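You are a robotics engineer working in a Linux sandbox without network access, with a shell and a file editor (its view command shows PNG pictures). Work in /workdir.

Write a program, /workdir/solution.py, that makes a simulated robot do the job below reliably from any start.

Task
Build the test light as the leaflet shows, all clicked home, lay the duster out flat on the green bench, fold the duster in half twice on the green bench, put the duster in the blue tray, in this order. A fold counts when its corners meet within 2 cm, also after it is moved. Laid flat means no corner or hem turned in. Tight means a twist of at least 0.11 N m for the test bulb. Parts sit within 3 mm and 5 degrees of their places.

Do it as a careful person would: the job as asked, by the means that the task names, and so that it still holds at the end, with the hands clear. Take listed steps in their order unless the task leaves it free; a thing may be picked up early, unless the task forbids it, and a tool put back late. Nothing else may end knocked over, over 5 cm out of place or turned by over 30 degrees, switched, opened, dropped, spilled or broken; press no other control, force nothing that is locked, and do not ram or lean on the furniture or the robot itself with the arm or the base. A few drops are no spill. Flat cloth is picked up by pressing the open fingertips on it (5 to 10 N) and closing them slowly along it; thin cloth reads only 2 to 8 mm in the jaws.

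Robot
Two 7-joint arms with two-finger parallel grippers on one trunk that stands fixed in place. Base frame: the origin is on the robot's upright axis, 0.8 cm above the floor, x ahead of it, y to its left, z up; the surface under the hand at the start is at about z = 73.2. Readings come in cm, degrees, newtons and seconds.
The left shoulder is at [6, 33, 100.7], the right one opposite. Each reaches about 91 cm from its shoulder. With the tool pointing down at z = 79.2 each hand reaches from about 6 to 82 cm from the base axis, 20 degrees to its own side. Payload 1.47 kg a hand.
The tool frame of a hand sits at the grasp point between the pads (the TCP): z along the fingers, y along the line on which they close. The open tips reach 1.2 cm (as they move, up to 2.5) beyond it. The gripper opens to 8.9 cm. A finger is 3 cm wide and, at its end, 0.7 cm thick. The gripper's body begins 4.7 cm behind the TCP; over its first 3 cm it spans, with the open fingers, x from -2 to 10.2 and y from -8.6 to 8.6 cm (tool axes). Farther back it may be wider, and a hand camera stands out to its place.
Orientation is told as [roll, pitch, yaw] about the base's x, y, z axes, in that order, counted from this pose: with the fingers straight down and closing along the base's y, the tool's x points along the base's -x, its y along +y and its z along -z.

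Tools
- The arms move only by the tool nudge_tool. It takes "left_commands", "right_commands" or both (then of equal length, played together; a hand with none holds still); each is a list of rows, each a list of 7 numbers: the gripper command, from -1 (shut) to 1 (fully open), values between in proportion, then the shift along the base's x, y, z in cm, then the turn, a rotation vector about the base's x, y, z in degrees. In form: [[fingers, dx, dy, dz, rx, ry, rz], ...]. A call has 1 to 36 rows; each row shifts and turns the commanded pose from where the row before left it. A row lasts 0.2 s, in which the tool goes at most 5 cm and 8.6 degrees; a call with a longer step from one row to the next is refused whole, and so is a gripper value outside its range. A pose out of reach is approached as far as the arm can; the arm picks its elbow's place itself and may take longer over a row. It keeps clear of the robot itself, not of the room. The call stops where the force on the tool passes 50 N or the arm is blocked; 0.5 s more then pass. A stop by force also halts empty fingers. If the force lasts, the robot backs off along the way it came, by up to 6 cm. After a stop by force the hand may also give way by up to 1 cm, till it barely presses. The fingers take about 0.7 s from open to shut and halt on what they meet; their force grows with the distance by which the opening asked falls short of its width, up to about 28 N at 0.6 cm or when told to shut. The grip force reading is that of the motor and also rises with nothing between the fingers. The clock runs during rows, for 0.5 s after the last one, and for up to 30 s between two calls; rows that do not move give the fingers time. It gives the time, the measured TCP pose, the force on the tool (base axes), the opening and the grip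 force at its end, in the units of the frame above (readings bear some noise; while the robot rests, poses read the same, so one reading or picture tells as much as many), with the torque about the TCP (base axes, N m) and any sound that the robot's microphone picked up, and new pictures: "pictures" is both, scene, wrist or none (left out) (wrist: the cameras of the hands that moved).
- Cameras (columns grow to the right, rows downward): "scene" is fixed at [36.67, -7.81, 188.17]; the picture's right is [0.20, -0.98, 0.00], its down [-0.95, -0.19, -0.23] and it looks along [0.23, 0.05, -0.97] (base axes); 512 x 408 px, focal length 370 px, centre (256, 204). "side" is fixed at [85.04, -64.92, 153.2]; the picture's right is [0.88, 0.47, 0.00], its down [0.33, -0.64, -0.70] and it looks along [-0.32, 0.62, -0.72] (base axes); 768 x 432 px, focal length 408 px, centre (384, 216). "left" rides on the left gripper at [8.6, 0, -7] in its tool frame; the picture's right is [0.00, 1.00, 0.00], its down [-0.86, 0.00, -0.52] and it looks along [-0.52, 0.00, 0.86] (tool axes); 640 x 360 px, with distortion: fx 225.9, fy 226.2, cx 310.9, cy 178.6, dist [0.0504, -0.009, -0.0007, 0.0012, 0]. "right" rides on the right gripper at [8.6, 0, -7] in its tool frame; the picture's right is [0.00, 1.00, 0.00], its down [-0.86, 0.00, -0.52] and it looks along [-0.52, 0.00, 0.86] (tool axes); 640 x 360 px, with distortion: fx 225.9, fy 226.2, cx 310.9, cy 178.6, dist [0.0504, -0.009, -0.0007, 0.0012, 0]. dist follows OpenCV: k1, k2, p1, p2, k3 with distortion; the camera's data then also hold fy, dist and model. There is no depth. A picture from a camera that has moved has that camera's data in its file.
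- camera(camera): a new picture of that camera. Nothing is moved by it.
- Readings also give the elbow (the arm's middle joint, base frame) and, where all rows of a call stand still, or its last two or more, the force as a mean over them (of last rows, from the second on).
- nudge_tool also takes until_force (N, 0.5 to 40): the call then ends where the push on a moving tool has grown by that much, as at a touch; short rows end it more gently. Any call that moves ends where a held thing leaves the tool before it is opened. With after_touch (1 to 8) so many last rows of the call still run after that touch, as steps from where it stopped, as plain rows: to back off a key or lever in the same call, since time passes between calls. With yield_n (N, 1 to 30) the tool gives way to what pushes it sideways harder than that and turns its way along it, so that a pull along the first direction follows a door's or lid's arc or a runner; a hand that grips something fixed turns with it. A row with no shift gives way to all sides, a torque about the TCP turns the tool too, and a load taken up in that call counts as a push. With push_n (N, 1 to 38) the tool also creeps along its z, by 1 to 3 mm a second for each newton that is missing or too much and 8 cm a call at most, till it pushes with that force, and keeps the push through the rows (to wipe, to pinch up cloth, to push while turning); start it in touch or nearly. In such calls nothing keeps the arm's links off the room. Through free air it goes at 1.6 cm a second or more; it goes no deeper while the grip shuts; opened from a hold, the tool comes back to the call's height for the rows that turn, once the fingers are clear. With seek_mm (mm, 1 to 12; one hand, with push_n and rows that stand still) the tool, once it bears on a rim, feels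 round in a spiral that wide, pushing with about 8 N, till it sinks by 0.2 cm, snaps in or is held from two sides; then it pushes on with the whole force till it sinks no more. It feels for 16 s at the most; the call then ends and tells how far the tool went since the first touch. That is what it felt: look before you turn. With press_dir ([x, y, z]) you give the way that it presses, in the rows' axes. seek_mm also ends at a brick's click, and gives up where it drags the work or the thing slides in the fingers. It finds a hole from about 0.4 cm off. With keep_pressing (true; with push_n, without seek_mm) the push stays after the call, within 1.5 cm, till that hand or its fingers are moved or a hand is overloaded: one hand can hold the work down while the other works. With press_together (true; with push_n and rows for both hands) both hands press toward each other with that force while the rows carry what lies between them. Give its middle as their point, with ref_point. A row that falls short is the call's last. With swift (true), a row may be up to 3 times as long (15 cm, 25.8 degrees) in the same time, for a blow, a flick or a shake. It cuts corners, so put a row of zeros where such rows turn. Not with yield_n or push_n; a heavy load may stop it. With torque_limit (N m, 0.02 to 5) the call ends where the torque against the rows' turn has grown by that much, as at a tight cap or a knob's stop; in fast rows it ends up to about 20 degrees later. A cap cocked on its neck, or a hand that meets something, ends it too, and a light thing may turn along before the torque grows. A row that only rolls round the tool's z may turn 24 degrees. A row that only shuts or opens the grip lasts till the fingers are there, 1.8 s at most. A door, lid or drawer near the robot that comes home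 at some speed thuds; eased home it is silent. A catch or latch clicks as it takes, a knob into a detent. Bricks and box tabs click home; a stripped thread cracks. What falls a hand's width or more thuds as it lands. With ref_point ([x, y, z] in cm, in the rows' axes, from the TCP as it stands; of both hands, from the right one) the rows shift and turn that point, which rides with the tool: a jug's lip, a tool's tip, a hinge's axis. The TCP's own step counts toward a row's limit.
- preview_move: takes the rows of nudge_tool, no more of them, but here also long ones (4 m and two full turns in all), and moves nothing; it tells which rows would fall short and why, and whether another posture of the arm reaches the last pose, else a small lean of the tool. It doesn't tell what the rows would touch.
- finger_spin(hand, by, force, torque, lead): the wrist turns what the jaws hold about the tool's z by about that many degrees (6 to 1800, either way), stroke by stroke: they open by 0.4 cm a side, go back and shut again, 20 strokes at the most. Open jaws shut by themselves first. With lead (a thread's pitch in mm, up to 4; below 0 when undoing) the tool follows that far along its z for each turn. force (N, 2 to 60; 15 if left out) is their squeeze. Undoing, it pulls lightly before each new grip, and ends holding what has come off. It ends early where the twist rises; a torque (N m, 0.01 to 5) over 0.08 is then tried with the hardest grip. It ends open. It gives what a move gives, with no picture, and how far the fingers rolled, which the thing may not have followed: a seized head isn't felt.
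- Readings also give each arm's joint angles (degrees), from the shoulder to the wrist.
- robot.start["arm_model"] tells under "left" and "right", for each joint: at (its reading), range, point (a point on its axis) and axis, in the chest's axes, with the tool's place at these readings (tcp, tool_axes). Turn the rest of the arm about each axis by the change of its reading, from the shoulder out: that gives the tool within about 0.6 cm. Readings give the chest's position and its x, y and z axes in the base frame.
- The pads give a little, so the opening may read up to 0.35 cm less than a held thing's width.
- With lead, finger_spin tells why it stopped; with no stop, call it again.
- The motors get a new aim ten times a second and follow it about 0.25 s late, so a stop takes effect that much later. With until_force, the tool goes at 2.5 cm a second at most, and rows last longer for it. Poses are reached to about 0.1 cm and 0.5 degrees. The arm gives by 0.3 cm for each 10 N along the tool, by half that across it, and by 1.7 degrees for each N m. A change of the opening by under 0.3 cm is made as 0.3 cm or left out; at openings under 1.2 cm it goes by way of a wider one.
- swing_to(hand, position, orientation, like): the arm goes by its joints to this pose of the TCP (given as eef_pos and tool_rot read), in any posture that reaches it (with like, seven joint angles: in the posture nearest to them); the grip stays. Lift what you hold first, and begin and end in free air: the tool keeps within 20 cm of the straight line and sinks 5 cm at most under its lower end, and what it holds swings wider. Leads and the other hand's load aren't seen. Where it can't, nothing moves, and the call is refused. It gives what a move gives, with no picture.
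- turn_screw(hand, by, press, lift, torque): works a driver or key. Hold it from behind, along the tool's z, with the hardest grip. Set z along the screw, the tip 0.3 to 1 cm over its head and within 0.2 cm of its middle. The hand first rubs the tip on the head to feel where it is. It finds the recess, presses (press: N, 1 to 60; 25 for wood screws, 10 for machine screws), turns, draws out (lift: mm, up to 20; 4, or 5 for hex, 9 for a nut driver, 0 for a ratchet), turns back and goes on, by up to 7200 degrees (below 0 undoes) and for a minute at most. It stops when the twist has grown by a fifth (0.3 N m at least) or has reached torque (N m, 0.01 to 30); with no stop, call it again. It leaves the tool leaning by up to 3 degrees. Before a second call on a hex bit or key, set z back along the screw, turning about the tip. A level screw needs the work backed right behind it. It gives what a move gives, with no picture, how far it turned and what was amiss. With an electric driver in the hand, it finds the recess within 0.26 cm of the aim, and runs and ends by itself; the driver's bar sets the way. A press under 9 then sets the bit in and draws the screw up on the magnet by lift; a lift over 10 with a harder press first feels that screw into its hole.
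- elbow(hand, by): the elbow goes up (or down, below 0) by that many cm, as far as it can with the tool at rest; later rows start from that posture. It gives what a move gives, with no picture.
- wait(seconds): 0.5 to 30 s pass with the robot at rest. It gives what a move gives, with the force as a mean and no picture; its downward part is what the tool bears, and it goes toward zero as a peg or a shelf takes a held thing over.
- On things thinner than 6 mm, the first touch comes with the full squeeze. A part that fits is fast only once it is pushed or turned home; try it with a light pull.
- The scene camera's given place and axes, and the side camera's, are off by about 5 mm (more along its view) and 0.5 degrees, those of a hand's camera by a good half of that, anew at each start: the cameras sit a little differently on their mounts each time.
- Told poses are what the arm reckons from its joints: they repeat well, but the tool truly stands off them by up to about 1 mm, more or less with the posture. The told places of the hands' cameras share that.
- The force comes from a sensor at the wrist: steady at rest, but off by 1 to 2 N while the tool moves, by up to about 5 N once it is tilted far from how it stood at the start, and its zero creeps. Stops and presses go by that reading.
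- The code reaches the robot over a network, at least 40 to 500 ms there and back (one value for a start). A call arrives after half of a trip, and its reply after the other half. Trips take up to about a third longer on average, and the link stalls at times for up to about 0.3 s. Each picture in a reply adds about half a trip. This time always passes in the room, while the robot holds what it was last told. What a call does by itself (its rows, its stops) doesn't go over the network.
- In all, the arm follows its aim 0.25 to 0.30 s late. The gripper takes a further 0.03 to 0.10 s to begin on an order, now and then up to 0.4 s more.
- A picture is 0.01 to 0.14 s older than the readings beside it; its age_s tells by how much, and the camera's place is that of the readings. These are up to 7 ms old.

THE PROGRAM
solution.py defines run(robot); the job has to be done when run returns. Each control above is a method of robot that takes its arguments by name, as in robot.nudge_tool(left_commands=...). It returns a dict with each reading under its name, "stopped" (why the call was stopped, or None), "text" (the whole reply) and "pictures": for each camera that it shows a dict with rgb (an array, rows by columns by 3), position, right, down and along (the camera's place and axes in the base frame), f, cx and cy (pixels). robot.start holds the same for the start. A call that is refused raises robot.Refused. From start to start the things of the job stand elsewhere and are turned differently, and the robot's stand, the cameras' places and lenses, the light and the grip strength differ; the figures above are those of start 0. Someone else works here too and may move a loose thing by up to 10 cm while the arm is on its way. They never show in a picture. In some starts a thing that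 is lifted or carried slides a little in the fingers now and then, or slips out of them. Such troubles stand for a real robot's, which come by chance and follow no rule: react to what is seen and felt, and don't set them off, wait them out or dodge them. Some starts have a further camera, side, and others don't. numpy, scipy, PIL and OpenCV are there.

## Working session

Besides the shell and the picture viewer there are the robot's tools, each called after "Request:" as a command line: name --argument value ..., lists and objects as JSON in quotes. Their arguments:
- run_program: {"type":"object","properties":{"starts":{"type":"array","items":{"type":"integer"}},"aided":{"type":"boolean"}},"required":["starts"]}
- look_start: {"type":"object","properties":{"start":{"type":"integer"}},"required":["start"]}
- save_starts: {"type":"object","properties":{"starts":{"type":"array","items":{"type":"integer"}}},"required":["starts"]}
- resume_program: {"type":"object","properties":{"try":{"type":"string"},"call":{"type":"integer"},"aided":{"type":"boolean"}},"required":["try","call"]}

Start 0 reads:
clock: 0.0
left_eef_pos: [41.61, 20.35, 108.62]
left_tool_rot: [0.1, 0.0, 0.1]
left_wrist_force: [0.0, 0.0, 0.0]
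left_ft_torque: [0.0, 0.0, 0.0]
left_gripper_width: 8.88
left_grasp_force: 0.1
left_joint angles: [82.3, -32.2, -46.5, 115.7, -22.8, 88.0, -138.4]
left_elbow: [8.1, 46.0, 127.41]
right_eef_pos: [42.06, -19.33, 108.04]
right_tool_rot: [0.0, 0.0, 0.0]
right_wrist_force: [0.0, 0.0, 0.0]
right_ft_torque: [0.0, 0.0, 0.0]
right_gripper_width: 8.88
right_grasp_force: 0.1
right_joint angles: [92.9, -36.5, -52.1, 115.0, -28.0, 89.5, -132.8]
right_elbow: [10.91, -47.61, 126.2]
chest position: [-0.0, 0.01, 100.68]
chest axes: [[1.0, -0.0001, 0.0], [0.0001, 1.0, 0.0], [0.0, 0.0, 1.0]]
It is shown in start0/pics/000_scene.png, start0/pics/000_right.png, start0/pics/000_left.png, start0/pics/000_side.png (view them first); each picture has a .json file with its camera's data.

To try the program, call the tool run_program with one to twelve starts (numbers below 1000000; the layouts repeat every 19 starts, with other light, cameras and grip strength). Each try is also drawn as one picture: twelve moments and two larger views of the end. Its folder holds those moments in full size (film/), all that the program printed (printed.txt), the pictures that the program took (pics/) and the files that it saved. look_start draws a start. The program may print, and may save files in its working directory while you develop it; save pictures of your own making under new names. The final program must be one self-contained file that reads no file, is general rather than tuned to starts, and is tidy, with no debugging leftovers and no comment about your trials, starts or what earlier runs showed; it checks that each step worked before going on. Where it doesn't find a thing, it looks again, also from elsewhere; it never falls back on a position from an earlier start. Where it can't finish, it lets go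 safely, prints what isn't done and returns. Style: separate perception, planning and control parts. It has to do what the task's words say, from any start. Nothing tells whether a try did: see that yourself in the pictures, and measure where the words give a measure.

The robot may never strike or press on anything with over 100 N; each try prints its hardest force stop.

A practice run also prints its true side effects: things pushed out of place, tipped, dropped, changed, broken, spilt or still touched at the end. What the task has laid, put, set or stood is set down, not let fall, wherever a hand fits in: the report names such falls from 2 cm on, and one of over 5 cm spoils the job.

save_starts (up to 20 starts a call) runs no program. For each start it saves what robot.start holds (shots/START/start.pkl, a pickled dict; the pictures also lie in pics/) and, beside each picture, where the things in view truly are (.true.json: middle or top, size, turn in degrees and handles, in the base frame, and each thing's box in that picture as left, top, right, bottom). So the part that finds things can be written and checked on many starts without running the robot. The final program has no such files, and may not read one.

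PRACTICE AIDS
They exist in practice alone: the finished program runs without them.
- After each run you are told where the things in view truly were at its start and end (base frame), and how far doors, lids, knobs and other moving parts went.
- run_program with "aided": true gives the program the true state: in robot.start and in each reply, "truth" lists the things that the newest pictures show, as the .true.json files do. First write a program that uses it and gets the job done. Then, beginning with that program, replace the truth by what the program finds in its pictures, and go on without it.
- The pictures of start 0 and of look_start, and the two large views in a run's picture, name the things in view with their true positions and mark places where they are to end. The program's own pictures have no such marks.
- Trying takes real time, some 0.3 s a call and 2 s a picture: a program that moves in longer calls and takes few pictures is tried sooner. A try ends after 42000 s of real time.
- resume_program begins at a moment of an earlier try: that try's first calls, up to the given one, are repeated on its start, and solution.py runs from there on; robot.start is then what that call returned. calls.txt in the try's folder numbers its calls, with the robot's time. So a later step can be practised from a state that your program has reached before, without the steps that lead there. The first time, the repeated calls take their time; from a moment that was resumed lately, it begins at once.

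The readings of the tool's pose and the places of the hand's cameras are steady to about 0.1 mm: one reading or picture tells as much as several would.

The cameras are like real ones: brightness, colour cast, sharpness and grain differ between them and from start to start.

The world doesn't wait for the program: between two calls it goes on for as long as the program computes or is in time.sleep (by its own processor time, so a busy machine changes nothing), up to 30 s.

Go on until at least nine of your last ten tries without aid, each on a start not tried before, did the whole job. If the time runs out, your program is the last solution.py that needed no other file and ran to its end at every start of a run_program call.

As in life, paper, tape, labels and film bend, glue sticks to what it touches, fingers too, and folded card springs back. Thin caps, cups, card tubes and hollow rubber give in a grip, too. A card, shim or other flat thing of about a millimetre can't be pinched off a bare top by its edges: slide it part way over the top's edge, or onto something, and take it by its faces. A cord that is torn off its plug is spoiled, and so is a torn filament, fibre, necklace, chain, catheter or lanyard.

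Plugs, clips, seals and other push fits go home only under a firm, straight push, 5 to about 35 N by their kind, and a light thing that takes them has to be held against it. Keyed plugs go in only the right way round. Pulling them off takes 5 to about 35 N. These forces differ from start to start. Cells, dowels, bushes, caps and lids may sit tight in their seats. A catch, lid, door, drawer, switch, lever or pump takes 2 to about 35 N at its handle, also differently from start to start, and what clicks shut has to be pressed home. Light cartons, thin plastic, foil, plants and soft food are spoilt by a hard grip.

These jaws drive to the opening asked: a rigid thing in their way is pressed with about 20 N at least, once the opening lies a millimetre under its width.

```bash
cd /workdir && ls -laR . | head -50 && cat start0/pics/*.json; nproc; free -g; python3 -c "import cv2, scipy, numpy; print(cv2.__version__, scipy.__version__, numpy.__version__)"
```

```text
.:
total 16
drwxr-xr-x  4 agent agent 4096 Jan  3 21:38 .
drwxr-xr-x 22 root  root  4096 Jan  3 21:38 ..
drwxr-xr-x  2 agent agent 4096 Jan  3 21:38 pics
drwxr-xr-x  3 agent agent 4096 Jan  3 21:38 start0

./pics:
total 8
drwxr-xr-x 2 agent agent 4096 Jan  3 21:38 .
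drwxr-xr-x 4 agent agent 4096 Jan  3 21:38 ..

./start0:
total 12
drwxr-xr-x 3 agent agent 4096 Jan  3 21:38 .
drwxr-xr-x 4 agent agent 4096 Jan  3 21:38 ..
drwxr-xr-x 2 agent agent 4096 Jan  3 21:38 pics

./start0/pics:
total 1480
drwxr-xr-x 2 agent agent   4096 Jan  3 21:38 .
drwxr-xr-x 3 agent agent   4096 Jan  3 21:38 ..
-rw-r--r-- 1 agent agent    272 Jan  1  1970 000_left.json
-rw-r--r-- 1 agent agent 314753 Jan  1  1970 000_left.png
-rw-r--r-- 1 agent agent    273 Jan  1  1970 000_right.json
-rw-r--r-- 1 agent agent 305464 Jan  1  1970 000_right.png
-rw-r--r-- 1 agent agent    196 Jan  1  1970 000_scene.json
-rw-r--r-- 1 agent agent 340788 Jan  1  1970 000_scene.png
-rw-r--r-- 1 agent agent    194 Jan  1  1970 000_side.json
-rw-r--r-- 1 agent agent 522163 Jan  1  1970 000_side.png
{"position": [33.04, 20.34, 115.67], "right": [-0.0008, 1.0, -0.0001], "down": [0.8557, 0.0007, 0.5176], "along": [0.5176, 0.0003, -0.8557], "f": 225.9, "cx": 310.9, "cy": 178.6, "fy": 226.2, "dist": [0.0504, -0.009, -0.0007, 0.0012, 0], "model": "radial", "age_s": 0.037}{"position": [33.47, -19.31, 114.99], "right": [0.0018, 1.0, -0.0011], "down": [0.8555, -0.001, 0.5178], "along": [0.5178, -0.0018, -0.8555], "f": 225.9, "cx": 310.9, "cy": 178.6, "fy": 226.2, "dist": [0.0504, -0.009, -0.0007, 0.0012, 0], "model": "radial", "age_s": 0.034}{"position": [36.67, -7.81, 188.17], "right": [0.1956, -0.9807, 0.0], "down": [-0.9533, -0.1901, -0.2348], "along": [0.2302, 0.0459, -0.9721], "f": 369.8, "cx": 256.0, "cy": 204.0, "age_s": 0.032}{"position": [85.04, -64.92, 153.2], "right": [0.8846, 0.4664, 0.0], "down": [0.3349, -0.6352, -0.6959], "along": [-0.3246, 0.6156, -0.7181], "f": 408.4, "cx": 384.0, "cy": 216.0, "age_s": 0.02}2
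               total        used        free      shared  buff/cache   available
Mem:               3           0           3           0           0           3
Swap:              0           0           0
4.12.0 1.16.1 2.3.5
```

View /workdir/start0/pics/000_scene.png

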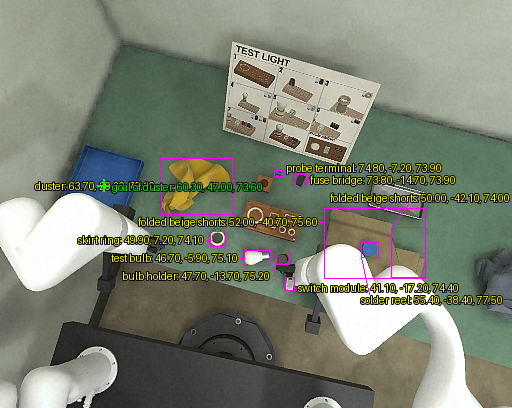

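View /workdir/start0/pics/000_right.png

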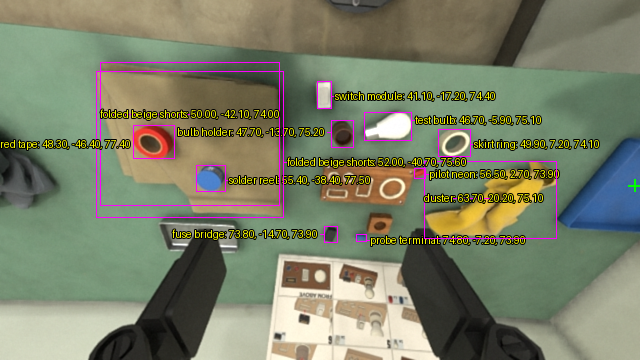

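View /workdir/start0/pics/000_left.png

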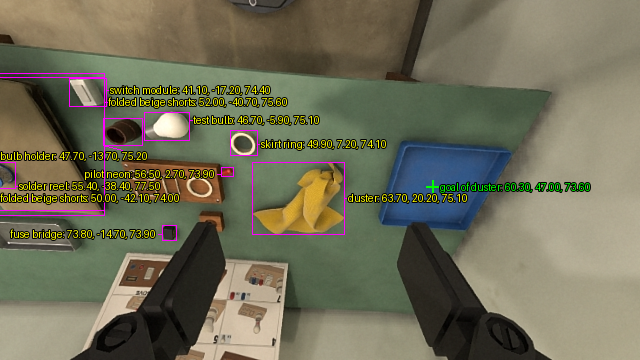

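View /workdir/start0/pics/000_side.png

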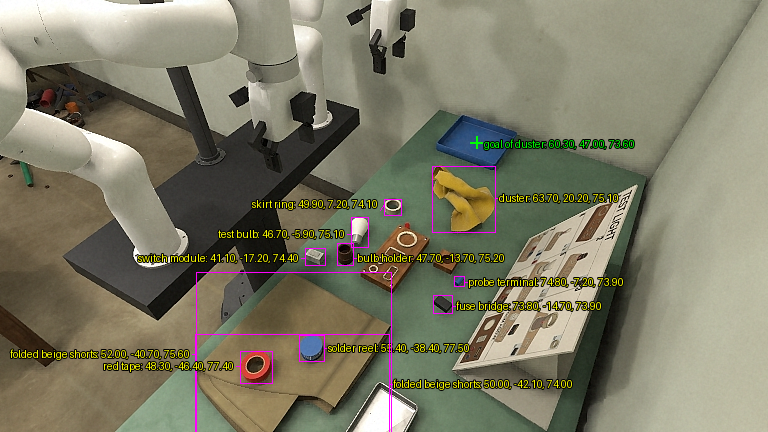

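Request:
save_starts --starts '[0,1,2,3,4,5,6,7,8,9,10,11,12,13,14,15,16,17,18]'

```text
shots/0: start.pkl, pics/000_scene.true.json, pics/000_right.true.json, pics/000_left.true.json, pics/000_side.true.json
shots/1: start.pkl, pics/000_scene.true.json, pics/000_right.true.json, pics/000_left.true.json, pics/000_side.true.json
shots/2: start.pkl, pics/000_scene.true.json, pics/000_right.true.json, pics/000_left.true.json, pics/000_side.true.json
shots/3: start.pkl, pics/000_scene.true.json, pics/000_right.true.json, pics/000_left.true.json, pics/000_side.true.json
shots/4: start.pkl, pics/000_scene.true.json, pics/000_right.true.json, pics/000_left.true.json, pics/000_side.true.json
shots/5: start.pkl, pics/000_scene.true.json, pics/000_right.true.json, pics/000_left.true.json, pics/000_side.true.json
shots/6: start.pkl, pics/000_scene.true.json, pics/000_right.true.json, pics/000_left.true.json, pics/000_side.true.json
shots/7: start.pkl, pics/000_scene.true.json, pics/000_right.true.json, pics/000_left.true.json, pics/000_side.true.json
shots/8: start.pkl, pics/000_scene.true.json, pics/000_right.true.json, pics/000_left.true.json, pics/000_side.true.json
shots/9: start.pkl, pics/000_scene.true.json, pics/000_right.true.json, pics/000_left.true.json, pics/000_side.true.json
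shots/10: start.pkl, pics/000_scene.true.json, pics/000_right.true.json, pics/000_left.true.json, pics/000_side.true.json
shots/11: start.pkl, pics/000_scene.true.json, pics/000_right.true.json, pics/000_left.true.json, pics/000_side.true.json
shots/12: start.pkl, pics/000_scene.true.json, pics/000_right.true.json, pics/000_left.true.json, pics/000_side.true.json
shots/13: start.pkl, pics/000_scene.true.json, pics/000_right.true.json, pics/000_left.true.json, pics/000_side.true.json
shots/14: start.pkl, pics/000_scene.true.json, pics/000_right.true.json, pics/000_left.true.json, pics/000_side.true.json
shots/15: start.pkl, pics/000_scene.true.json, pics/000_right.true.json, pics/000_left.true.json, pics/000_side.true.json
shots/16: start.pkl, pics/000_scene.true.json, pics/000_right.true.json, pics/000_left.true.json, pics/000_side.true.json
shots/17: start.pkl, pics/000_scene.true.json, pics/000_right.true.json, pics/000_left.true.json, pics/000_side.true.json
shots/18: start.pkl, pics/000_scene.true.json, pics/000_right.true.json, pics/000_left.true.json, pics/000_side.true.json
```

```bash
cd /workdir && ls shots/0 shots/0/pics && cat shots/0/pics/000_scene.true.json; echo; python3 -c "
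import pickle
d=pickle.load(open('shots/0/start.pkl','rb'))
for k,v in d.items():
    if k=='pictures':
        for c,p in v.items(): print(c,{a:(b if a!='rgb' else b.shape) for a,b in p.items()})
    else: print(k,v)
"; pip list 2>/dev/null
```

```text
shots/0:
pics
start.pkl

shots/0/pics:
000_left.json
000_left.png
000_left.true.json
000_right.json
000_right.png
000_right.true.json
000_scene.json
000_scene.png
000_scene.true.json
000_side.json
000_side.png
000_side.true.json
{"time_s": 0.0, "things": [{"name": "skirt ring", "centre": [49.9, 7.2, 74.1], "size": [4.6, 4.6, 1.8], "yaw": -20.0, "tilt": 0, "foot_top_z": [73.2, 75.0], "box": [210, 231, 225, 246]}, {"name": "bulb holder", "centre": [47.7, -13.7, 75.2], "size": [3.8, 3.8, 4.0], "yaw": -111.0, "tilt": 0, "foot_top_z": [73.2, 77.2], "box": [276, 253, 289, 264]}, {"name": "test bulb", "centre": [46.7, -5.9, 75.1], "size": [4.5, 4.5, 7.8], "yaw": -150.0, "tilt": 80, "foot_top_z": [71.3, 79.0], "box": [244, 250, 270, 265]}, {"name": "switch module", "centre": [41.1, -17.2, 74.4], "size": [2.2, 4.0, 2.3], "yaw": -87.0, "tilt": 0, "foot_top_z": [73.2, 75.5], "box": [285, 277, 294, 290]}, {"name": "fuse bridge", "centre": [73.8, -14.7, 73.9], "size": [3.6, 1.4, 2.2], "yaw": 166.0, "tilt": 90, "foot_top_z": [73.2, 74.6], "box": [295, 174, 306, 187]}, {"name": "pilot neon", "centre": [56.5, 2.7, 73.9], "size": [1.4, 1.4, 2.1], "yaw": -66.0, "tilt": 90, "foot_top_z": [73.2, 74.6]}, {"name": "probe terminal", "centre": [74.8, -7.2, 73.9], "size": [1.4, 1.4, 2.2], "yaw": -104.0, "tilt": 90, "foot_top_z": [73.2, 74.6], "box": [274, 170, 282, 176]}, {"name": "duster", "centre": [63.7, 20.2, 75.1], "corners": [[74.4, 17.7, 73.3], [69.7, 28.3, 73.3], [54.3, 24.5, 74.2], [67.5, 6.4, 74.4]], "top_z": 78.9, "own_corners": [[54.6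, 23.7, 73.3], [59.8, 17.1, 73.3], [67.5, 6.4, 74.4], [69.7, 28.3, 73.3]], "lies_open": 0.32, "box": [161, 158, 232, 214]}, {"name": "green bench", "top": [69.8, -27.5, 73.2], "size": [171.0, 68.0], "yaw": -94.0}, {"name": "blue tray", "top": [60.3, 47.0, 73.6], "size": [19.0, 19.0], "yaw": -94.0}, {"name": "solder reel", "centre": [55.4, -38.4, 77.5], "size": [4.4, 4.4, 2.2], "yaw": -94.0, "tilt": 0, "foot_top_z": [76.4, 78.6], "box": [361, 242, 378, 257]}, {"name": "folded beige shorts", "centre": [52.0, -40.7, 75.6], "size": [31.7, 27.8, 1.6], "yaw": -93.0, "tilt": 0, "foot_top_z": [74.8, 76.4], "box": [324, 208, 425, 278]}, {"name": "folded beige shorts", "centre": [50.0, -42.1, 74.0], "size": [31.7, 27.8, 1.6], "yaw": -96.0, "tilt": 0, "foot_top_z": [72.9, 75.0], "box": [391, 227, 425, 277]}, {"name": "red tape", "centre": [48.3, -46.4, 77.4], "size": [5.4, 5.4, 1.9], "yaw": -94.0, "tilt": 0, "foot_top_z": [76.4, 78.3]}]}
stopped None
text clock: 0.0
left_eef_pos: [41.61, 20.35, 108.62]
left_tool_rot: [0.1, 0.0, 0.1]
left_wrist_force: [0.0, 0.0, 0.0]
left_ft_torque: [0.0, 0.0, 0.0]
left_gripper_width: 8.88
left_grasp_force: 0.1
left_joint angles: [82.3, -32.2, -46.5, 115.7, -22.8, 88.0, -138.4]
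left_elbow: [8.1, 46.0, 127.41]
right_eef_pos: [42.06, -19.33, 108.04]
right_tool_rot: [0.0, 0.0, 0.0]
right_wrist_force: [0.0, 0.0, 0.0]
right_ft_torque: [0.0, 0.0, 0.0]
right_gripper_width: 8.88
right_grasp_force: 0.1
right_joint angles: [92.9, -36.5, -52.1, 115.0, -28.0, 89.5, -132.8]
right_elbow: [10.91, -47.61, 126.2]
chest position: [-0.0, 0.01, 100.68]
chest axes: [[1.0, -0.0001, 0.0], [0.0001, 1.0, 0.0], [0.0, 0.0, 1.0]]
clock 0.0
left_eef_pos [41.61, 20.35, 108.62]
left_tool_rot [0.1, 0.0, 0.1]
left_wrist_force [0.0, 0.0, 0.0]
left_ft_torque [0.0, 0.0, 0.0]
left_gripper_width 8.88
left_grasp_force 0.1
left_joint angles [82.3, -32.2, -46.5, 115.7, -22.8, 88.0, -138.4]
left_elbow [8.1, 46.0, 127.41]
right_eef_pos [42.06, -19.33, 108.04]
right_tool_rot [0.0, 0.0, 0.0]
right_wrist_force [0.0, 0.0, 0.0]
right_ft_torque [0.0, 0.0, 0.0]
right_gripper_width 8.88
right_grasp_force 0.1
right_joint angles [92.9, -36.5, -52.1, 115.0, -28.0, 89.5, -132.8]
right_elbow [10.91, -47.61, 126.2]
chest position [-0.0, 0.01, 100.68]
chest axes [[1.0, -0.0001, 0.0], [0.0001, 1.0, 0.0], [0.0, 0.0, 1.0]]
scene {'position': array([ 36.67,  -7.81, 188.17]), 'right': array([ 0.1956, -0.9807,  0.    ]), 'down': array([-0.9533, -0.1901, -0.2348]), 'along': array([ 0.2302,  0.0459, -0.9721]), 'f': 369.8, 'cx': 256.0, 'cy': 204.0, 'age_s': 0.032, 'rgb': (408, 512, 3)}
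right {'position': array([ 33.47, -19.31, 114.99]), 'right': array([ 0.0018,  1.    , -0.0011]), 'down': array([ 0.8555, -0.001 ,  0.5178]), 'along': array([ 0.5178, -0.0018, -0.8555]), 'f': 225.9, 'cx': 310.9, 'cy': 178.6, 'fy': 226.2, 'dist': array([ 0.0504, -0.009 , -0.0007,  0.0012,  0.    ]), 'model': 'radial', 'age_s': 0.034, 'rgb': (360, 640, 3)}
left {'position': array([ 33.04,  20.34, 115.67]), 'right': array([-8.e-04,  1.e+00, -1.e-04]), 'down': array([8.557e-01, 7.000e-04, 5.176e-01]), 'along': array([ 5.176e-01,  3.000e-04, -8.557e-01]), 'f': 225.9, 'cx': 310.9, 'cy': 178.6, 'fy': 226.2, 'dist': array([ 0.0504, -0.009 , -0.0007,  0.0012,  0.    ]), 'model': 'radial', 'age_s': 0.037, 'rgb': (360, 640, 3)}
side {'position': array([ 85.04, -64.92, 153.2 ]), 'right': array([0.8846, 0.4664, 0.    ]), 'down': array([ 0.3349, -0.6352, -0.6959]), 'along': array([-0.3246,  0.6156, -0.7181]), 'f': 408.4, 'cx': 384.0, 'cy': 216.0, 'age_s': 0.02, 'rgb': (432, 768, 3)}
arm_model {'left': {'at': [82.31, -32.24, -46.46, 115.74, -22.82, 87.96, -138.37], 'range': [[-175.0, 175.0], [-116.0, 118.0], [-175.0, 175.0], [-3.0, 181.0], [-175.0, 175.0], [-95.0, 178.0], [-175.0, 175.0]], 'point': [[6.0, 33.0, 0.0], [6.0, 33.0, 0.0], [3.91, 48.49, 24.78], [8.09, 45.97, 26.71], [35.9, 25.36, 32.61], [35.9, 25.36, 32.61], [41.59, 20.33, 22.91]], 'axis': [[0.0, 0.0, -1.0], [0.991, 0.1339, 0.0], [0.0714, -0.5287, -0.8458], [0.6006, 0.6998, -0.3867], [-0.7484, 0.6623, 0.0363], [0.6628, 0.7488, 0.0009], [-0.0001, -0.0011, 1.0]], 'slides': [False, False, False, False, False, False, False], 'tcp': [41.59, 20.35, 7.93], 'tool_axes': [[-1.0, -0.0021, -0.0001], [-0.0021, 1.0, 0.0011], [0.0001, 0.0011, -1.0]]}, 'right': {'at': [92.87, -36.47, -52.12, 114.98, -28.01, 89.48, -132.8], 'range': [[-175.0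, 175.0], [-116.0, 118.0], [-175.0, 175.0], [-3.0, 181.0], [-175.0, 175.0], [-95.0, 178.0], [-175.0, 175.0]], 'point': [[6.0, -33.0, 0.0], [6.0, -33.0, 0.0], [6.87, -50.4, 23.56], [10.88, -47.6, 25.48], [36.86, -24.9, 32.02], [36.86, -24.9, 32.02], [42.04, -19.33, 22.33]], 'axis': [[0.0, 0.0, 1.0], [-0.9987, -0.0501, 0.0], [0.0298, -0.5937, 0.8041], [-0.6451, 0.6031, 0.4692], [0.6796, 0.7336, -0.0087], [-0.7336, 0.6796, -0.0005], [0.0006, -0.0001, -1.0]], 'slides': [False, False, False, False, False, False, False], 'tcp': [42.05, -19.33, 7.35], 'tool_axes': [[-1.0, 0.0002, -0.0006], [0.0002, 1.0, -0.0001], [0.0006, -0.0001, -1.0]]}}
```

```bash
cd /workdir && mkdir -p dev view && cat > dev/mont.py <<'E'
import cv2, numpy as np, sys
def mont(ims, cols, scale=1.0, labels=None):
    h=max(i.shape[0] for i in ims); w=max(i.shape[1] for i in ims)
    rows=(len(ims)+cols-1)//cols
    out=np.zeros((rows*h,cols*w,3),np.uint8)
    for k,i in enumerate(ims):
        if i.ndim==2: i=cv2.cvtColor(i,cv2.COLOR_GRAY2BGR)
        r,c=divmod(k,cols); out[r*h:r*h+i.shape[0],c*w:c*w+i.shape[1]]=i
        if labels: cv2.putText(out,str(labels[k]),(c*w+4,r*h+16),0,0.55,(0,0,255),2)
    if scale!=1: out=cv2.resize(out,None,fx=scale,fy=scale,interpolation=cv2.INTER_CUBIC if scale>1 else cv2.INTER_AREA)
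    return out
if __name__=='__main__':
    out=sys.argv[1]; cols=int(sys.argv[2]); sc=float(sys.argv[3]); fs=sys.argv[4:]
    cv2.imwrite(out,mont([cv2.imread(f) for f in fs],cols,sc,[f[-28:] for f in fs]))
E
python3 dev/mont.py view/a.png 3 1 shots/{0,1,2,3,4,5,6,7,8}/pics/000_scene.png
python3 dev/mont.py view/b.png 4 0.9 shots/{9,10,11,12,13,14,15,16,17,18}/pics/000_scene.png
python3 -c "
import cv2
i=cv2.imread('shots/0/pics/000_scene.png')[30:190,205:395]
cv2.imwrite('view/c.png',cv2.resize(i,None,fx=6,fy=6,interpolation=cv2.INTER_CUBIC))
"
python3 - <<'E'
import json,glob
for s in range(19):
    seen={}
    for f in sorted(glob.glob(f'shots/{s}/pics/*.true.json')):
        for t in json.load(open(f))['things']:
            t.pop('box',None)
            seen[(t['name'],str(t.get('centre',t.get('top'))))]=t
    print('==',s)
    for t in seen.values():
        print('  ',t['name'],t.get('centre',t.get('top')),t.get('size',''),t.get('yaw',''),t.get('tilt',''),t.get('lies_open',''),t.get('top_z',''))
E
```

```text
== 0
   skirt ring [49.9, 7.2, 74.1] [4.6, 4.6, 1.8] -20.0 0  
   bulb holder [47.7, -13.7, 75.2] [3.8, 3.8, 4.0] -111.0 0  
   test bulb [46.7, -5.9, 75.1] [4.5, 4.5, 7.8] -150.0 80  
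   switch module [41.1, -17.2, 74.4] [2.2, 4.0, 2.3] -87.0 0  
   fuse bridge [73.8, -14.7, 73.9] [3.6, 1.4, 2.2] 166.0 90  
   pilot neon [56.5, 2.7, 73.9] [1.4, 1.4, 2.1] -66.0 90  
   probe terminal [74.8, -7.2, 73.9] [1.4, 1.4, 2.2] -104.0 90  
   duster [63.7, 20.2, 75.1]    0.32 78.9
   green bench [69.8, -27.5, 73.2] [171.0, 68.0] -94.0   
   blue tray [60.3, 47.0, 73.6] [19.0, 19.0] -94.0   
   solder reel [55.4, -38.4, 77.5] [4.4, 4.4, 2.2] -94.0 0  
   folded beige shorts [52.0, -40.7, 75.6] [31.7, 27.8, 1.6] -93.0 0  
   folded beige shorts [50.0, -42.1, 74.0] [31.7, 27.8, 1.6] -96.0 0  
   red tape [48.3, -46.4, 77.4] [5.4, 5.4, 1.9] -94.0 0  
== 1
   skirt ring [32.5, 29.6, 75.0] [4.6, 4.6, 1.8] 155.0 0  
   bulb holder [39.8, 10.4, 76.1] [3.8, 3.8, 4.0] 42.0 0  
   test bulb [64.1, 24.6, 75.9] [4.5, 4.5, 7.8] -124.0 80  
   switch module [37.6, 18.4, 75.2] [2.2, 4.0, 2.3] -50.0 0  
   fuse bridge [62.9, 5.2, 74.8] [3.6, 1.4, 2.2] -92.0 90  
   pilot neon [51.8, 34.4, 74.8] [1.4, 1.4, 2.1] 148.0 90  
   probe terminal [70.4, 7.7, 74.8] [1.4, 1.4, 2.2] -98.0 90  
   duster [41.4, 54.1, 75.7]    0.31 79.6
   green bench [61.6, 4.1, 74.1] [171.0, 68.0] -86.0   
   blue tray [41.5, 76.4, 74.5] [19.0, 19.0] -86.0   
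   solder reel [49.0, -8.8, 78.4] [4.4, 4.4, 2.2] -86.0 0  
   folded beige shorts [45.9, -11.6, 76.5] [31.7, 27.8, 1.6] -85.0 0  
   folded beige shorts [44.2, -13.2, 74.8] [31.7, 27.8, 1.6] -87.0 0  
   red tape [43.1, -17.7, 78.2] [5.4, 5.4, 1.9] -86.0 0  
   dish [67.9, -13.5, 75.2] [17.0, 9.0, 2.2] -86.0 0  
   blue tray [41.5, 76.4, 75.5] [20.0, 20.0, 2.8] -86.0 0  
== 2
   skirt ring [35.4, -9.8, 74.5] [4.6, 4.6, 1.8] -144.0 0  
   bulb holder [39.5, 15.2, 75.6] [3.8, 3.8, 4.0] -82.0 0  
   test bulb [35.4, 6.1, 75.5] [4.5, 4.5, 7.8] 133.0 80  
   switch module [51.9, 8.6, 74.8] [2.2, 4.0, 2.3] 60.0 0  
   fuse bridge [45.9, 11.0, 74.3] [3.6, 1.4, 2.2] 31.0 90  
   pilot neon [69.4, -6.5, 74.3] [1.4, 1.4, 2.1] -53.0 90  
   probe terminal [60.6, 12.5, 74.3] [1.4, 1.4, 2.2] 27.0 90  
   duster [56.8, 24.1, 75.3]    0.3 79.2
   green bench [62.1, -21.7, 73.6] [171.0, 68.0] -93.0   
   blue tray [50.8, 52.5, 74.0] [19.0, 19.0] -93.0   
   solder reel [48.0, -33.0, 77.9] [4.4, 4.4, 2.2] -93.0 0  
   folded beige shorts [44.7, -35.4, 76.0] [31.7, 27.8, 1.6] -92.0 0  
   blue tray [50.8, 52.5, 75.0] [20.0, 20.0, 2.8] -93.0 0  
   folded beige shorts [42.7, -36.8, 74.4] [31.7, 27.8, 1.6] -94.0 0  
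   red tape [41.1, -41.1, 77.8] [5.4, 5.4, 1.9] -93.0 0  
== 3
   skirt ring [58.5, -18.9, 75.1] [4.6, 4.6, 1.8] 69.0 0  
   bulb holder [63.5, 11.7, 76.2] [3.8, 3.8, 4.0] -37.0 0  
   test bulb [75.1, 2.7, 76.0] [4.5, 4.5, 7.8] 40.0 80  
   switch module [65.4, -0.3, 75.3] [2.2, 4.0, 2.3] 173.0 0  
   fuse bridge [55.7, -10.9, 74.9] [3.6, 1.4, 2.2] -163.0 90  
   pilot neon [52.4, -5.1, 74.9] [1.4, 1.4, 2.1] -121.0 90  
   probe terminal [82.8, -27.8, 74.9] [1.4, 1.4, 2.2] 73.0 90  
   duster [67.5, 21.6, 76.1]    0.27 80.2
   green bench [80.2, -28.3, 74.2] [171.0, 68.0] -97.0   
   blue tray [74.4, 46.5, 74.6] [19.0, 19.0] -97.0   
   folded beige shorts [61.8, -40.7, 76.6] [31.7, 27.8, 1.6] -96.0 0  
   solder reel [65.3, -38.6, 78.5] [4.4, 4.4, 2.2] -97.0 0  
   folded beige shorts [59.7, -41.9, 74.9] [31.7, 27.8, 1.6] -98.0 0  
   red tape [57.8, -46.2, 78.3] [5.4, 5.4, 1.9] -97.0 0  
== 4
   skirt ring [35.9, -24.2, 75.1] [4.6, 4.6, 1.8] 78.0 0  
   bulb holder [42.2, 2.9, 76.2] [3.8, 3.8, 4.0] -35.0 0  
   test bulb [66.7, 3.6, 76.2] [4.5, 4.5, 7.8] 118.0 80  
   switch module [43.8, -22.6, 75.4] [2.2, 4.0, 2.3] 171.0 0  
   fuse bridge [38.2, -12.1, 74.9] [3.6, 1.4, 2.2] -1.0 90  
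   pilot neon [37.5, -6.5, 74.9] [1.4, 1.4, 2.1] 15.0 90  
   probe terminal [57.4, -13.9, 74.9] [1.4, 1.4, 2.2] 80.0 90  
   duster [56.2, 17.5, 76.0]    0.27 79.6
   green bench [63.7, -33.4, 74.2] [171.0, 68.0] -93.0   
   blue tray [51.9, 40.6, 74.6] [19.0, 19.0] -93.0   
   solder reel [49.6, -44.8, 78.6] [4.4, 4.4, 2.2] -93.0 0  
   folded beige shorts [46.3, -47.3, 76.7] [31.7, 27.8, 1.6] -91.0 0  
   folded beige shorts [44.3, -48.7, 75.0] [31.7, 27.8, 1.6] -94.0 0  
   red tape [42.8, -53.0, 78.4] [5.4, 5.4, 1.9] -93.0 0  
   dish [67.9, -51.7, 75.3] [17.0, 9.0, 2.2] -93.0 0  
== 5
   skirt ring [34.1, -12.0, 74.2] [4.6, 4.6, 1.8] -160.0 0  
   bulb holder [29.0, -4.1, 75.3] [3.8, 3.8, 4.0] -80.0 0  
   test bulb [33.4, 5.0, 75.2] [4.5, 4.5, 7.8] -70.0 80  
   switch module [57.0, -8.7, 74.5] [2.2, 4.0, 2.3] -85.0 0  
   fuse bridge [56.2, 11.4, 74.0] [3.6, 1.4, 2.2] 114.0 90  
   pilot neon [35.3, -5.8, 74.0] [1.4, 1.4, 2.1] -128.0 90  
   probe terminal [56.9, -20.8, 74.0] [1.4, 1.4, 2.2] -84.0 90  
   duster [44.5, 18.4, 75.1]    0.33 79.2
   green bench [56.7, -27.3, 73.3] [171.0, 68.0] -94.0   
   blue tray [46.3, 47.0, 73.7] [19.0, 19.0] -94.0   
   solder reel [42.4, -38.4, 77.6] [4.4, 4.4, 2.2] -94.0 0  
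   leaflet [73.6, -11.8, 86.6] [42.0, 19.3, 26.5] -103.0 0  
   blue tray [46.3, 47.0, 74.7] [20.0, 20.0, 2.8] -94.0 0  
   folded beige shorts [39.0, -40.8, 75.7] [31.7, 27.8, 1.6] -92.0 0  
   folded beige shorts [37.1, -42.1, 74.1] [31.7, 27.8, 1.6] -95.0 0  
   red tape [35.4, -46.5, 77.5] [5.4, 5.4, 1.9] -94.0 0  
== 6
   skirt ring [47.5, -4.3, 74.2] [4.6, 4.6, 1.8] 3.0 0  
   bulb holder [40.4, -2.6, 75.3] [3.8, 3.8, 4.0] -11.0 0  
   test bulb [72.0, 1.7, 75.3] [4.5, 4.5, 7.8] 21.0 80  
   switch module [41.1, -23.0, 74.5] [2.2, 4.0, 2.3] 96.0 0  
   fuse bridge [62.0, 1.8, 74.0] [3.6, 1.4, 2.2] -10.0 90  
   pilot neon [47.3, 10.0, 74.0] [1.4, 1.4, 2.1] 140.0 90  
   probe terminal [36.1, -18.9, 74.0] [1.4, 1.4, 2.2] -36.0 90  
   duster [52.6, 18.7, 75.2]    0.36 79.1
   green bench [67.9, -27.5, 73.3] [171.0, 68.0] -87.0   
   blue tray [49.5, 45.3, 73.7] [19.0, 19.0] -87.0   
   blue tray [49.5, 45.3, 74.7] [20.0, 20.0, 2.8] -87.0 0  
   solder reel [55.0, -40.1, 77.7] [4.4, 4.4, 2.2] -87.0 0  
   folded beige shorts [51.9, -42.8, 75.7] [31.7, 27.8, 1.6] -86.0 0  
   folded beige shorts [50.1, -44.4, 74.1] [31.7, 27.8, 1.6] -89.0 0  
   red tape [48.9, -48.9, 77.5] [5.4, 5.4, 1.9] -87.0 0  
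== 7
   skirt ring [37.2, 1.5, 74.5] [4.6, 4.6, 1.8] 119.0 0  
   bulb holder [36.5, -6.6, 75.6] [3.8, 3.8, 4.0] 66.0 0  
   test bulb [56.5, -0.3, 75.5] [4.5, 4.5, 7.8] -125.0 80  
   switch module [43.1, -7.6, 74.8] [2.2, 4.0, 2.3] 42.0 0  
   fuse bridge [68.3, -15.0, 74.3] [3.6, 1.4, 2.2] 59.0 90  
   pilot neon [60.3, -22.5, 74.3] [1.4, 1.4, 2.1] -152.0 90  
   probe terminal [60.8, -13.8, 74.3] [1.4, 1.4, 2.2] -110.0 90  
   duster [45.6, 19.7, 75.5]    0.32 79.7
   green bench [67.4, -26.0, 73.6] [171.0, 68.0] -79.0   
   blue tray [39.1, 43.4, 74.0] [19.0, 19.0] -79.0   
   solder reel [56.4, -40.3, 77.9] [4.4, 4.4, 2.2] -79.0 0  
   folded beige shorts [53.7, -43.4, 76.0] [31.7, 27.8, 1.6] -78.0 0  
   folded beige shorts [52.1, -45.2, 74.4] [31.7, 27.8, 1.6] -81.0 0  
   red tape [51.6, -49.8, 77.8] [5.4, 5.4, 1.9] -79.0 0  
   dish [75.7, -42.7, 74.7] [17.0, 9.0, 2.2] -79.0 0  
   blue tray [39.1, 43.4, 75.0] [20.0, 20.0, 2.8] -79.0 0  
== 8
   skirt ring [42.4, 8.3, 73.9] [4.6, 4.6, 1.8] 146.0 0  
   bulb holder [40.4, -16.7, 75.0] [3.8, 3.8, 4.0] 95.0 0  
   test bulb [59.8, -1.3, 74.9] [4.5, 4.5, 7.8] 77.0 80  
   switch module [43.1, -6.6, 74.2] [2.2, 4.0, 2.3] -167.0 0  
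   fuse bridge [72.6, -8.4, 73.7] [3.6, 1.4, 2.2] -174.0 90  
   pilot neon [74.3, -25.4, 73.7] [1.4, 1.4, 2.1] -142.0 90  
   probe terminal [64.0, 7.9, 73.7] [1.4, 1.4, 2.2] -40.0 90  
   duster [51.1, 13.9, 74.9]    0.29 79.1
   green bench [66.9, -23.2, 73.0] [171.0, 68.0] -88.0   
   blue tray [48.8, 49.6, 73.4] [19.0, 19.0] -88.0   
   solder reel [53.9, -35.8, 77.3] [4.4, 4.4, 2.2] -88.0 0  
   folded beige shorts [50.7, -38.5, 75.4] [31.7, 27.8, 1.6] -86.0 0  
   folded beige shorts [48.9, -40.0, 73.8] [31.7, 27.8, 1.6] -89.0 0  
   red tape [47.7, -44.5, 77.2] [5.4, 5.4, 1.9] -88.0 0  
   blue tray [48.8, 49.6, 74.4] [20.0, 20.0, 2.8] -88.0 0  
== 9
   skirt ring [46.0, -1.6, 74.7] [4.6, 4.6, 1.8] -144.0 0  
   bulb holder [36.9, -9.4, 75.8] [3.8, 3.8, 4.0] 153.0 0  
   test bulb [67.5, -9.0, 75.7] [4.5, 4.5, 7.8] -64.0 80  
   switch module [44.0, 12.4, 74.9] [2.2, 4.0, 2.3] -145.0 0  
   fuse bridge [73.1, -0.4, 74.5] [3.6, 1.4, 2.2] 132.0 90  
   pilot neon [60.5, -20.3, 74.5] [1.4, 1.4, 2.1] 128.0 90  
   probe terminal [68.5, -22.6, 74.5] [1.4, 1.4, 2.2] 56.0 90  
   duster [60.7, 22.8, 75.7]    0.26 79.1
   green bench [63.3, -26.4, 73.8] [171.0, 68.0] -104.0   
   blue tray [66.3, 48.5, 74.2] [19.0, 19.0] -104.0   
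   solder reel [47.3, -34.9, 78.1] [4.4, 4.4, 2.2] -104.0 0  
   folded beige shorts [43.5, -36.6, 76.2] [31.7, 27.8, 1.6] -103.0 0  
   red tape [39.0, -41.6, 78.0] [5.4, 5.4, 1.9] -104.0 0  
   folded beige shorts [41.4, -37.6, 74.6] [31.7, 27.8, 1.6] -105.0 0  
== 10
   skirt ring [42.9, -14.4, 73.9] [4.6, 4.6, 1.8] -165.0 0  
   bulb holder [73.3, -5.7, 75.0] [3.8, 3.8, 4.0] 55.0 0  
   test bulb [46.6, 0.5, 75.0] [4.5, 4.5, 7.8] 160.0 80  
   switch module [69.5, -13.2, 74.2] [2.2, 4.0, 2.3] 115.0 0  
   fuse bridge [62.4, 3.1, 73.7] [3.6, 1.4, 2.2] 36.0 90  
   pilot neon [49.5, -9.0, 73.7] [1.4, 1.4, 2.1] 156.0 90  
   probe terminal [60.5, -23.7, 73.7] [1.4, 1.4, 2.2] 92.0 90  
   duster [54.9, 20.9, 74.7]    0.3 78.4
   green bench [65.2, -29.4, 73.0] [171.0, 68.0] -98.0   
   blue tray [61.2, 45.5, 73.4] [19.0, 19.0] -98.0   
   solder reel [50.1, -39.3, 77.4] [4.4, 4.4, 2.2] -98.0 0  
   folded beige shorts [46.5, -41.3, 75.4] [31.7, 27.8, 1.6] -97.0 0  
   folded beige shorts [44.5, -42.5, 73.8] [31.7, 27.8, 1.6] -100.0 0  
   leaflet [89.4, -8.0, 86.3] [42.0, 19.3, 26.5] -93.0 0  
   red tape [42.4, -46.7, 77.2] [5.4, 5.4, 1.9] -98.0 0  
   dish [67.5, -47.9, 74.1] [17.0, 9.0, 2.2] -98.0 0  
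== 11
   skirt ring [35.9, -21.2, 75.3] [4.6, 4.6, 1.8] 96.0 0  
   bulb holder [44.4, -2.1, 76.4] [3.8, 3.8, 4.0] -153.0 0  
   test bulb [34.5, -3.5, 76.4] [4.5, 4.5, 7.8] 70.0 80  
   switch module [68.8, -32.8, 75.6] [2.2, 4.0, 2.3] 175.0 0  
   fuse bridge [61.7, -29.8, 75.1] [3.6, 1.4, 2.2] 31.0 90  
   pilot neon [65.5, -24.1, 75.1] [1.4, 1.4, 2.1] 109.0 90  
   probe terminal [40.8, -16.2, 75.1] [1.4, 1.4, 2.2] 130.0 90  
   duster [57.9, 16.5, 75.9]    0.36 79.8
   green bench [59.5, -35.9, 74.4] [171.0, 68.0] -101.0   
   blue tray [59.2, 39.1, 74.8] [19.0, 19.0] -101.0   
   solder reel [43.9, -45.1, 78.8] [4.4, 4.4, 2.2] -101.0 0  
   folded beige shorts [40.2, -46.9, 76.8] [31.7, 27.8, 1.6] -100.0 0  
   folded beige shorts [38.0, -48.0, 75.2] [31.7, 27.8, 1.6] -103.0 0  
   red tape [35.8, -52.1, 78.6] [5.4, 5.4, 1.9] -101.0 0  
== 12
   skirt ring [38.7, -24.3, 74.6] [4.6, 4.6, 1.8] -28.0 0  
   bulb holder [60.7, -13.9, 75.7] [3.8, 3.8, 4.0] -117.0 0  
   test bulb [69.2, -13.1, 75.6] [4.5, 4.5, 7.8] 78.0 80  
   switch module [48.0, -17.3, 74.9] [2.2, 4.0, 2.3] -175.0 0  
   fuse bridge [55.5, 4.9, 74.4] [3.6, 1.4, 2.2] 29.0 90  
   pilot neon [69.2, -2.9, 74.4] [1.4, 1.4, 2.1] -84.0 90  
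   probe terminal [38.8, -2.8, 74.4] [1.4, 1.4, 2.2] 172.0 90  
   duster [53.1, 16.5, 75.4]    0.35 78.8
   green bench [69.0, -25.7, 73.7] [171.0, 68.0] -79.0   
   blue tray [40.4, 43.6, 74.1] [19.0, 19.0] -79.0   
   solder reel [58.0, -40.0, 78.0] [4.4, 4.4, 2.2] -79.0 0  
   folded beige shorts [55.2, -43.2, 76.1] [31.7, 27.8, 1.6] -78.0 0  
   blue tray [40.4, 43.6, 75.1] [20.0, 20.0, 2.8] -79.0 0  
   folded beige shorts [53.7, -45.0, 74.5] [31.7, 27.8, 1.6] -81.0 0  
   red tape [53.2, -49.6, 77.9] [5.4, 5.4, 1.9] -79.0 0  
== 13
   skirt ring [44.8, 17.8, 75.9] [4.6, 4.6, 1.8] 63.0 0  
   bulb holder [45.7, -5.9, 77.0] [3.8, 3.8, 4.0] -135.0 0  
   test bulb [68.5, -9.5, 76.9] [4.5, 4.5, 7.8] -145.0 80  
   switch module [42.1, 3.1, 76.1] [2.2, 4.0, 2.3] -56.0 0  
   fuse bridge [74.6, 16.6, 75.7] [3.6, 1.4, 2.2] 82.0 90  
   pilot neon [62.9, 12.9, 75.7] [1.4, 1.4, 2.1] -58.0 90  
   probe terminal [51.3, -3.5, 75.7] [1.4, 1.4, 2.2] 153.0 90  
   duster [53.4, 31.2, 77.2]    0.26 81.7
   green bench [71.8, -16.1, 75.0] [171.0, 68.0] -85.0   
   blue tray [51.1, 56.0, 75.4] [19.0, 19.0] -85.0   
   solder reel [59.3, -29.1, 79.3] [4.4, 4.4, 2.2] -85.0 0  
   folded beige shorts [56.2, -31.9, 77.4] [31.7, 27.8, 1.6] -84.0 0  
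   folded beige shorts [54.5, -33.5, 75.7] [31.7, 27.8, 1.6] -87.0 0  
   red tape [53.5, -38.1, 79.1] [5.4, 5.4, 1.9] -85.0 0  
   blue tray [51.1, 56.0, 76.4] [20.0, 20.0, 2.8] -85.0 0  
== 14
   skirt ring [37.0, -24.7, 75.6] [4.6, 4.6, 1.8] 80.0 0  
   bulb holder [64.5, -8.6, 76.7] [3.8, 3.8, 4.0] -143.0 0  
   test bulb [70.1, -20.8, 76.6] [4.5, 4.5, 7.8] 147.0 80  
   switch module [44.7, -21.5, 75.9] [2.2, 4.0, 2.3] -136.0 0  
   fuse bridge [71.9, -13.7, 75.4] [3.6, 1.4, 2.2] -174.0 90  
   pilot neon [58.8, -35.2, 75.4] [1.4, 1.4, 2.1] -47.0 90  
   probe terminal [67.3, -30.9, 75.4] [1.4, 1.4, 2.2] -88.0 90  
   duster [55.6, 7.5, 76.3]    0.32 80.2
   green bench [65.5, -41.6, 74.7] [171.0, 68.0] -94.0   
   blue tray [55.8, 32.8, 75.1] [19.0, 19.0] -94.0   
   solder reel [51.2, -52.6, 79.1] [4.4, 4.4, 2.2] -94.0 0  
   folded beige shorts [47.7, -55.0, 77.2] [31.7, 27.8, 1.6] -93.0 0  
   folded beige shorts [45.8, -56.3, 75.5] [31.7, 27.8, 1.6] -95.0 0  
   red tape [44.1, -60.6, 78.9] [5.4, 5.4, 1.9] -94.0 0  
   dish [69.2, -59.9, 75.8] [17.0, 9.0, 2.2] -94.0 0  
   blue tray [55.8, 32.8, 76.1] [20.0, 20.0, 2.8] -94.0 0  
== 15
   skirt ring [40.3, -15.8, 75.6] [4.6, 4.6, 1.8] 154.0 0  
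   bulb holder [47.6, -14.9, 76.7] [3.8, 3.8, 4.0] 41.0 0  
   test bulb [71.5, -17.4, 76.6] [4.5, 4.5, 7.8] -80.0 80  
   switch module [42.3, 3.6, 75.8] [2.2, 4.0, 2.3] 33.0 0  
   fuse bridge [72.3, 3.3, 75.4] [3.6, 1.4, 2.2] 74.0 90  
   pilot neon [53.0, -0.2, 75.4] [1.4, 1.4, 2.1] -151.0 90  
   probe terminal [78.1, 6.5, 75.4] [1.4, 1.4, 2.2] 135.0 90  
   duster [60.0, 13.0, 76.8]    0.23 81.5
   green bench [68.7, -27.0, 74.7] [171.0, 68.0] -97.0   
   blue tray [62.6, 47.8, 75.1] [19.0, 19.0] -97.0   
   solder reel [53.9, -37.3, 79.0] [4.4, 4.4, 2.2] -97.0 0  
   folded beige shorts [50.4, -39.4, 77.1] [31.7, 27.8, 1.6] -96.0 0  
   folded beige shorts [48.3, -40.7, 75.4] [31.7, 27.8, 1.6] -98.0 0  
   red tape [46.5, -44.9, 78.9] [5.4, 5.4, 1.9] -97.0 0  
== 16
   skirt ring [36.4, 0.4, 75.1] [4.6, 4.6, 1.8] -64.0 0  
   bulb holder [54.6, 24.3, 76.2] [3.8, 3.8, 4.0] 142.0 0  
   test bulb [41.4, 13.3, 76.1] [4.5, 4.5, 7.8] 180.0 80  
   switch module [35.3, 30.5, 75.4] [2.2, 4.0, 2.3] 71.0 0  
   fuse bridge [44.9, 21.2, 74.9] [3.6, 1.4, 2.2] 59.0 90  
   pilot neon [65.0, 25.9, 74.9] [1.4, 1.4, 2.1] 72.0 90  
   probe terminal [67.9, 19.6, 74.9] [1.4, 1.4, 2.2] -24.0 90  
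   duster [48.5, 39.1, 75.8]    0.29 79.9
   green bench [67.2, -4.9, 74.2] [171.0, 68.0] -78.0   
   blue tray [36.8, 63.7, 74.6] [19.0, 19.0] -78.0   
   solder reel [56.6, -19.5, 78.6] [4.4, 4.4, 2.2] -78.0 0  
   folded beige shorts [54.0, -22.7, 76.6] [31.7, 27.8, 1.6] -76.0 0  
   folded beige shorts [52.5, -24.5, 75.0] [31.7, 27.8, 1.6] -79.0 0  
   red tape [52.1, -29.2, 78.4] [5.4, 5.4, 1.9] -78.0 0  
   blue tray [36.8, 63.7, 75.6] [20.0, 20.0, 2.8] -78.0 0  
== 17
   skirt ring [47.5, -20.7, 75.0] [4.6, 4.6, 1.8] -105.0 0  
   bulb holder [44.0, -10.1, 76.1] [3.8, 3.8, 4.0] 86.0 0  
   test bulb [66.4, -5.6, 78.0] [4.5, 4.5, 7.8] -78.0 0  
   switch module [49.1, -14.3, 75.2] [2.2, 4.0, 2.3] -2.0 0  
   fuse bridge [70.8, 1.2, 74.8] [3.6, 1.4, 2.2] 74.0 90  
   pilot neon [49.3, -0.8, 74.8] [1.4, 1.4, 2.1] -160.0 90  
   probe terminal [47.4, -4.8, 74.8] [1.4, 1.4, 2.2] -27.0 90  
   duster [58.9, 19.4, 75.6]    0.29 78.7
   green bench [72.4, -30.2, 74.1] [171.0, 68.0] -90.0   
   blue tray [57.7, 43.3, 74.5] [19.0, 19.0] -90.0   
   solder reel [58.9, -42.2, 78.4] [4.4, 4.4, 2.2] -90.0 0  
   folded beige shorts [55.6, -44.7, 76.5] [31.7, 27.8, 1.6] -89.0 0  
   folded beige shorts [53.8, -46.2, 74.8] [31.7, 27.8, 1.6] -92.0 0  
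   red tape [52.4, -50.7, 78.2] [5.4, 5.4, 1.9] -90.0 0  
   blue tray [57.7, 43.3, 75.5] [20.0, 20.0, 2.8] -90.0 0  
== 18
   skirt ring [39.2, -20.0, 74.2] [4.6, 4.6, 1.8] -164.0 0  
   bulb holder [57.1, -4.7, 75.3] [3.8, 3.8, 4.0] -81.0 0  
   test bulb [68.7, -20.5, 75.2] [4.5, 4.5, 7.8] -95.0 80  
   switch module [51.4, -2.7, 74.5] [2.2, 4.0, 2.3] 167.0 0  
   fuse bridge [40.7, -5.2, 74.0] [3.6, 1.4, 2.2] -162.0 90  
   pilot neon [46.8, -15.8, 74.0] [1.4, 1.4, 2.1] 110.0 90  
   probe terminal [62.4, -30.7, 74.0] [1.4, 1.4, 2.2] 97.0 90  
   duster [58.7, 15.2, 75.2]    0.26 79.2
   green bench [66.4, -36.7, 73.3] [171.0, 68.0] -98.0   
   blue tray [62.1, 38.2, 73.7] [19.0, 19.0] -98.0   
   solder reel [51.3, -46.6, 77.6] [4.4, 4.4, 2.2] -98.0 0  
   folded beige shorts [47.8, -48.7, 75.7] [31.7, 27.8, 1.6] -97.0 0  
   folded beige shorts [45.7, -49.9, 74.1] [31.7, 27.8, 1.6] -100.0 0  
   leaflet [84.3, -23.0, 86.6] [42.0, 19.3, 26.5] -102.0 0  
   red tape [43.7, -54.1, 77.5] [5.4, 5.4, 1.9] -98.0 0  
   dish [68.8, -55.2, 74.4] [17.0, 9.0, 2.2] -98.0 0  
```

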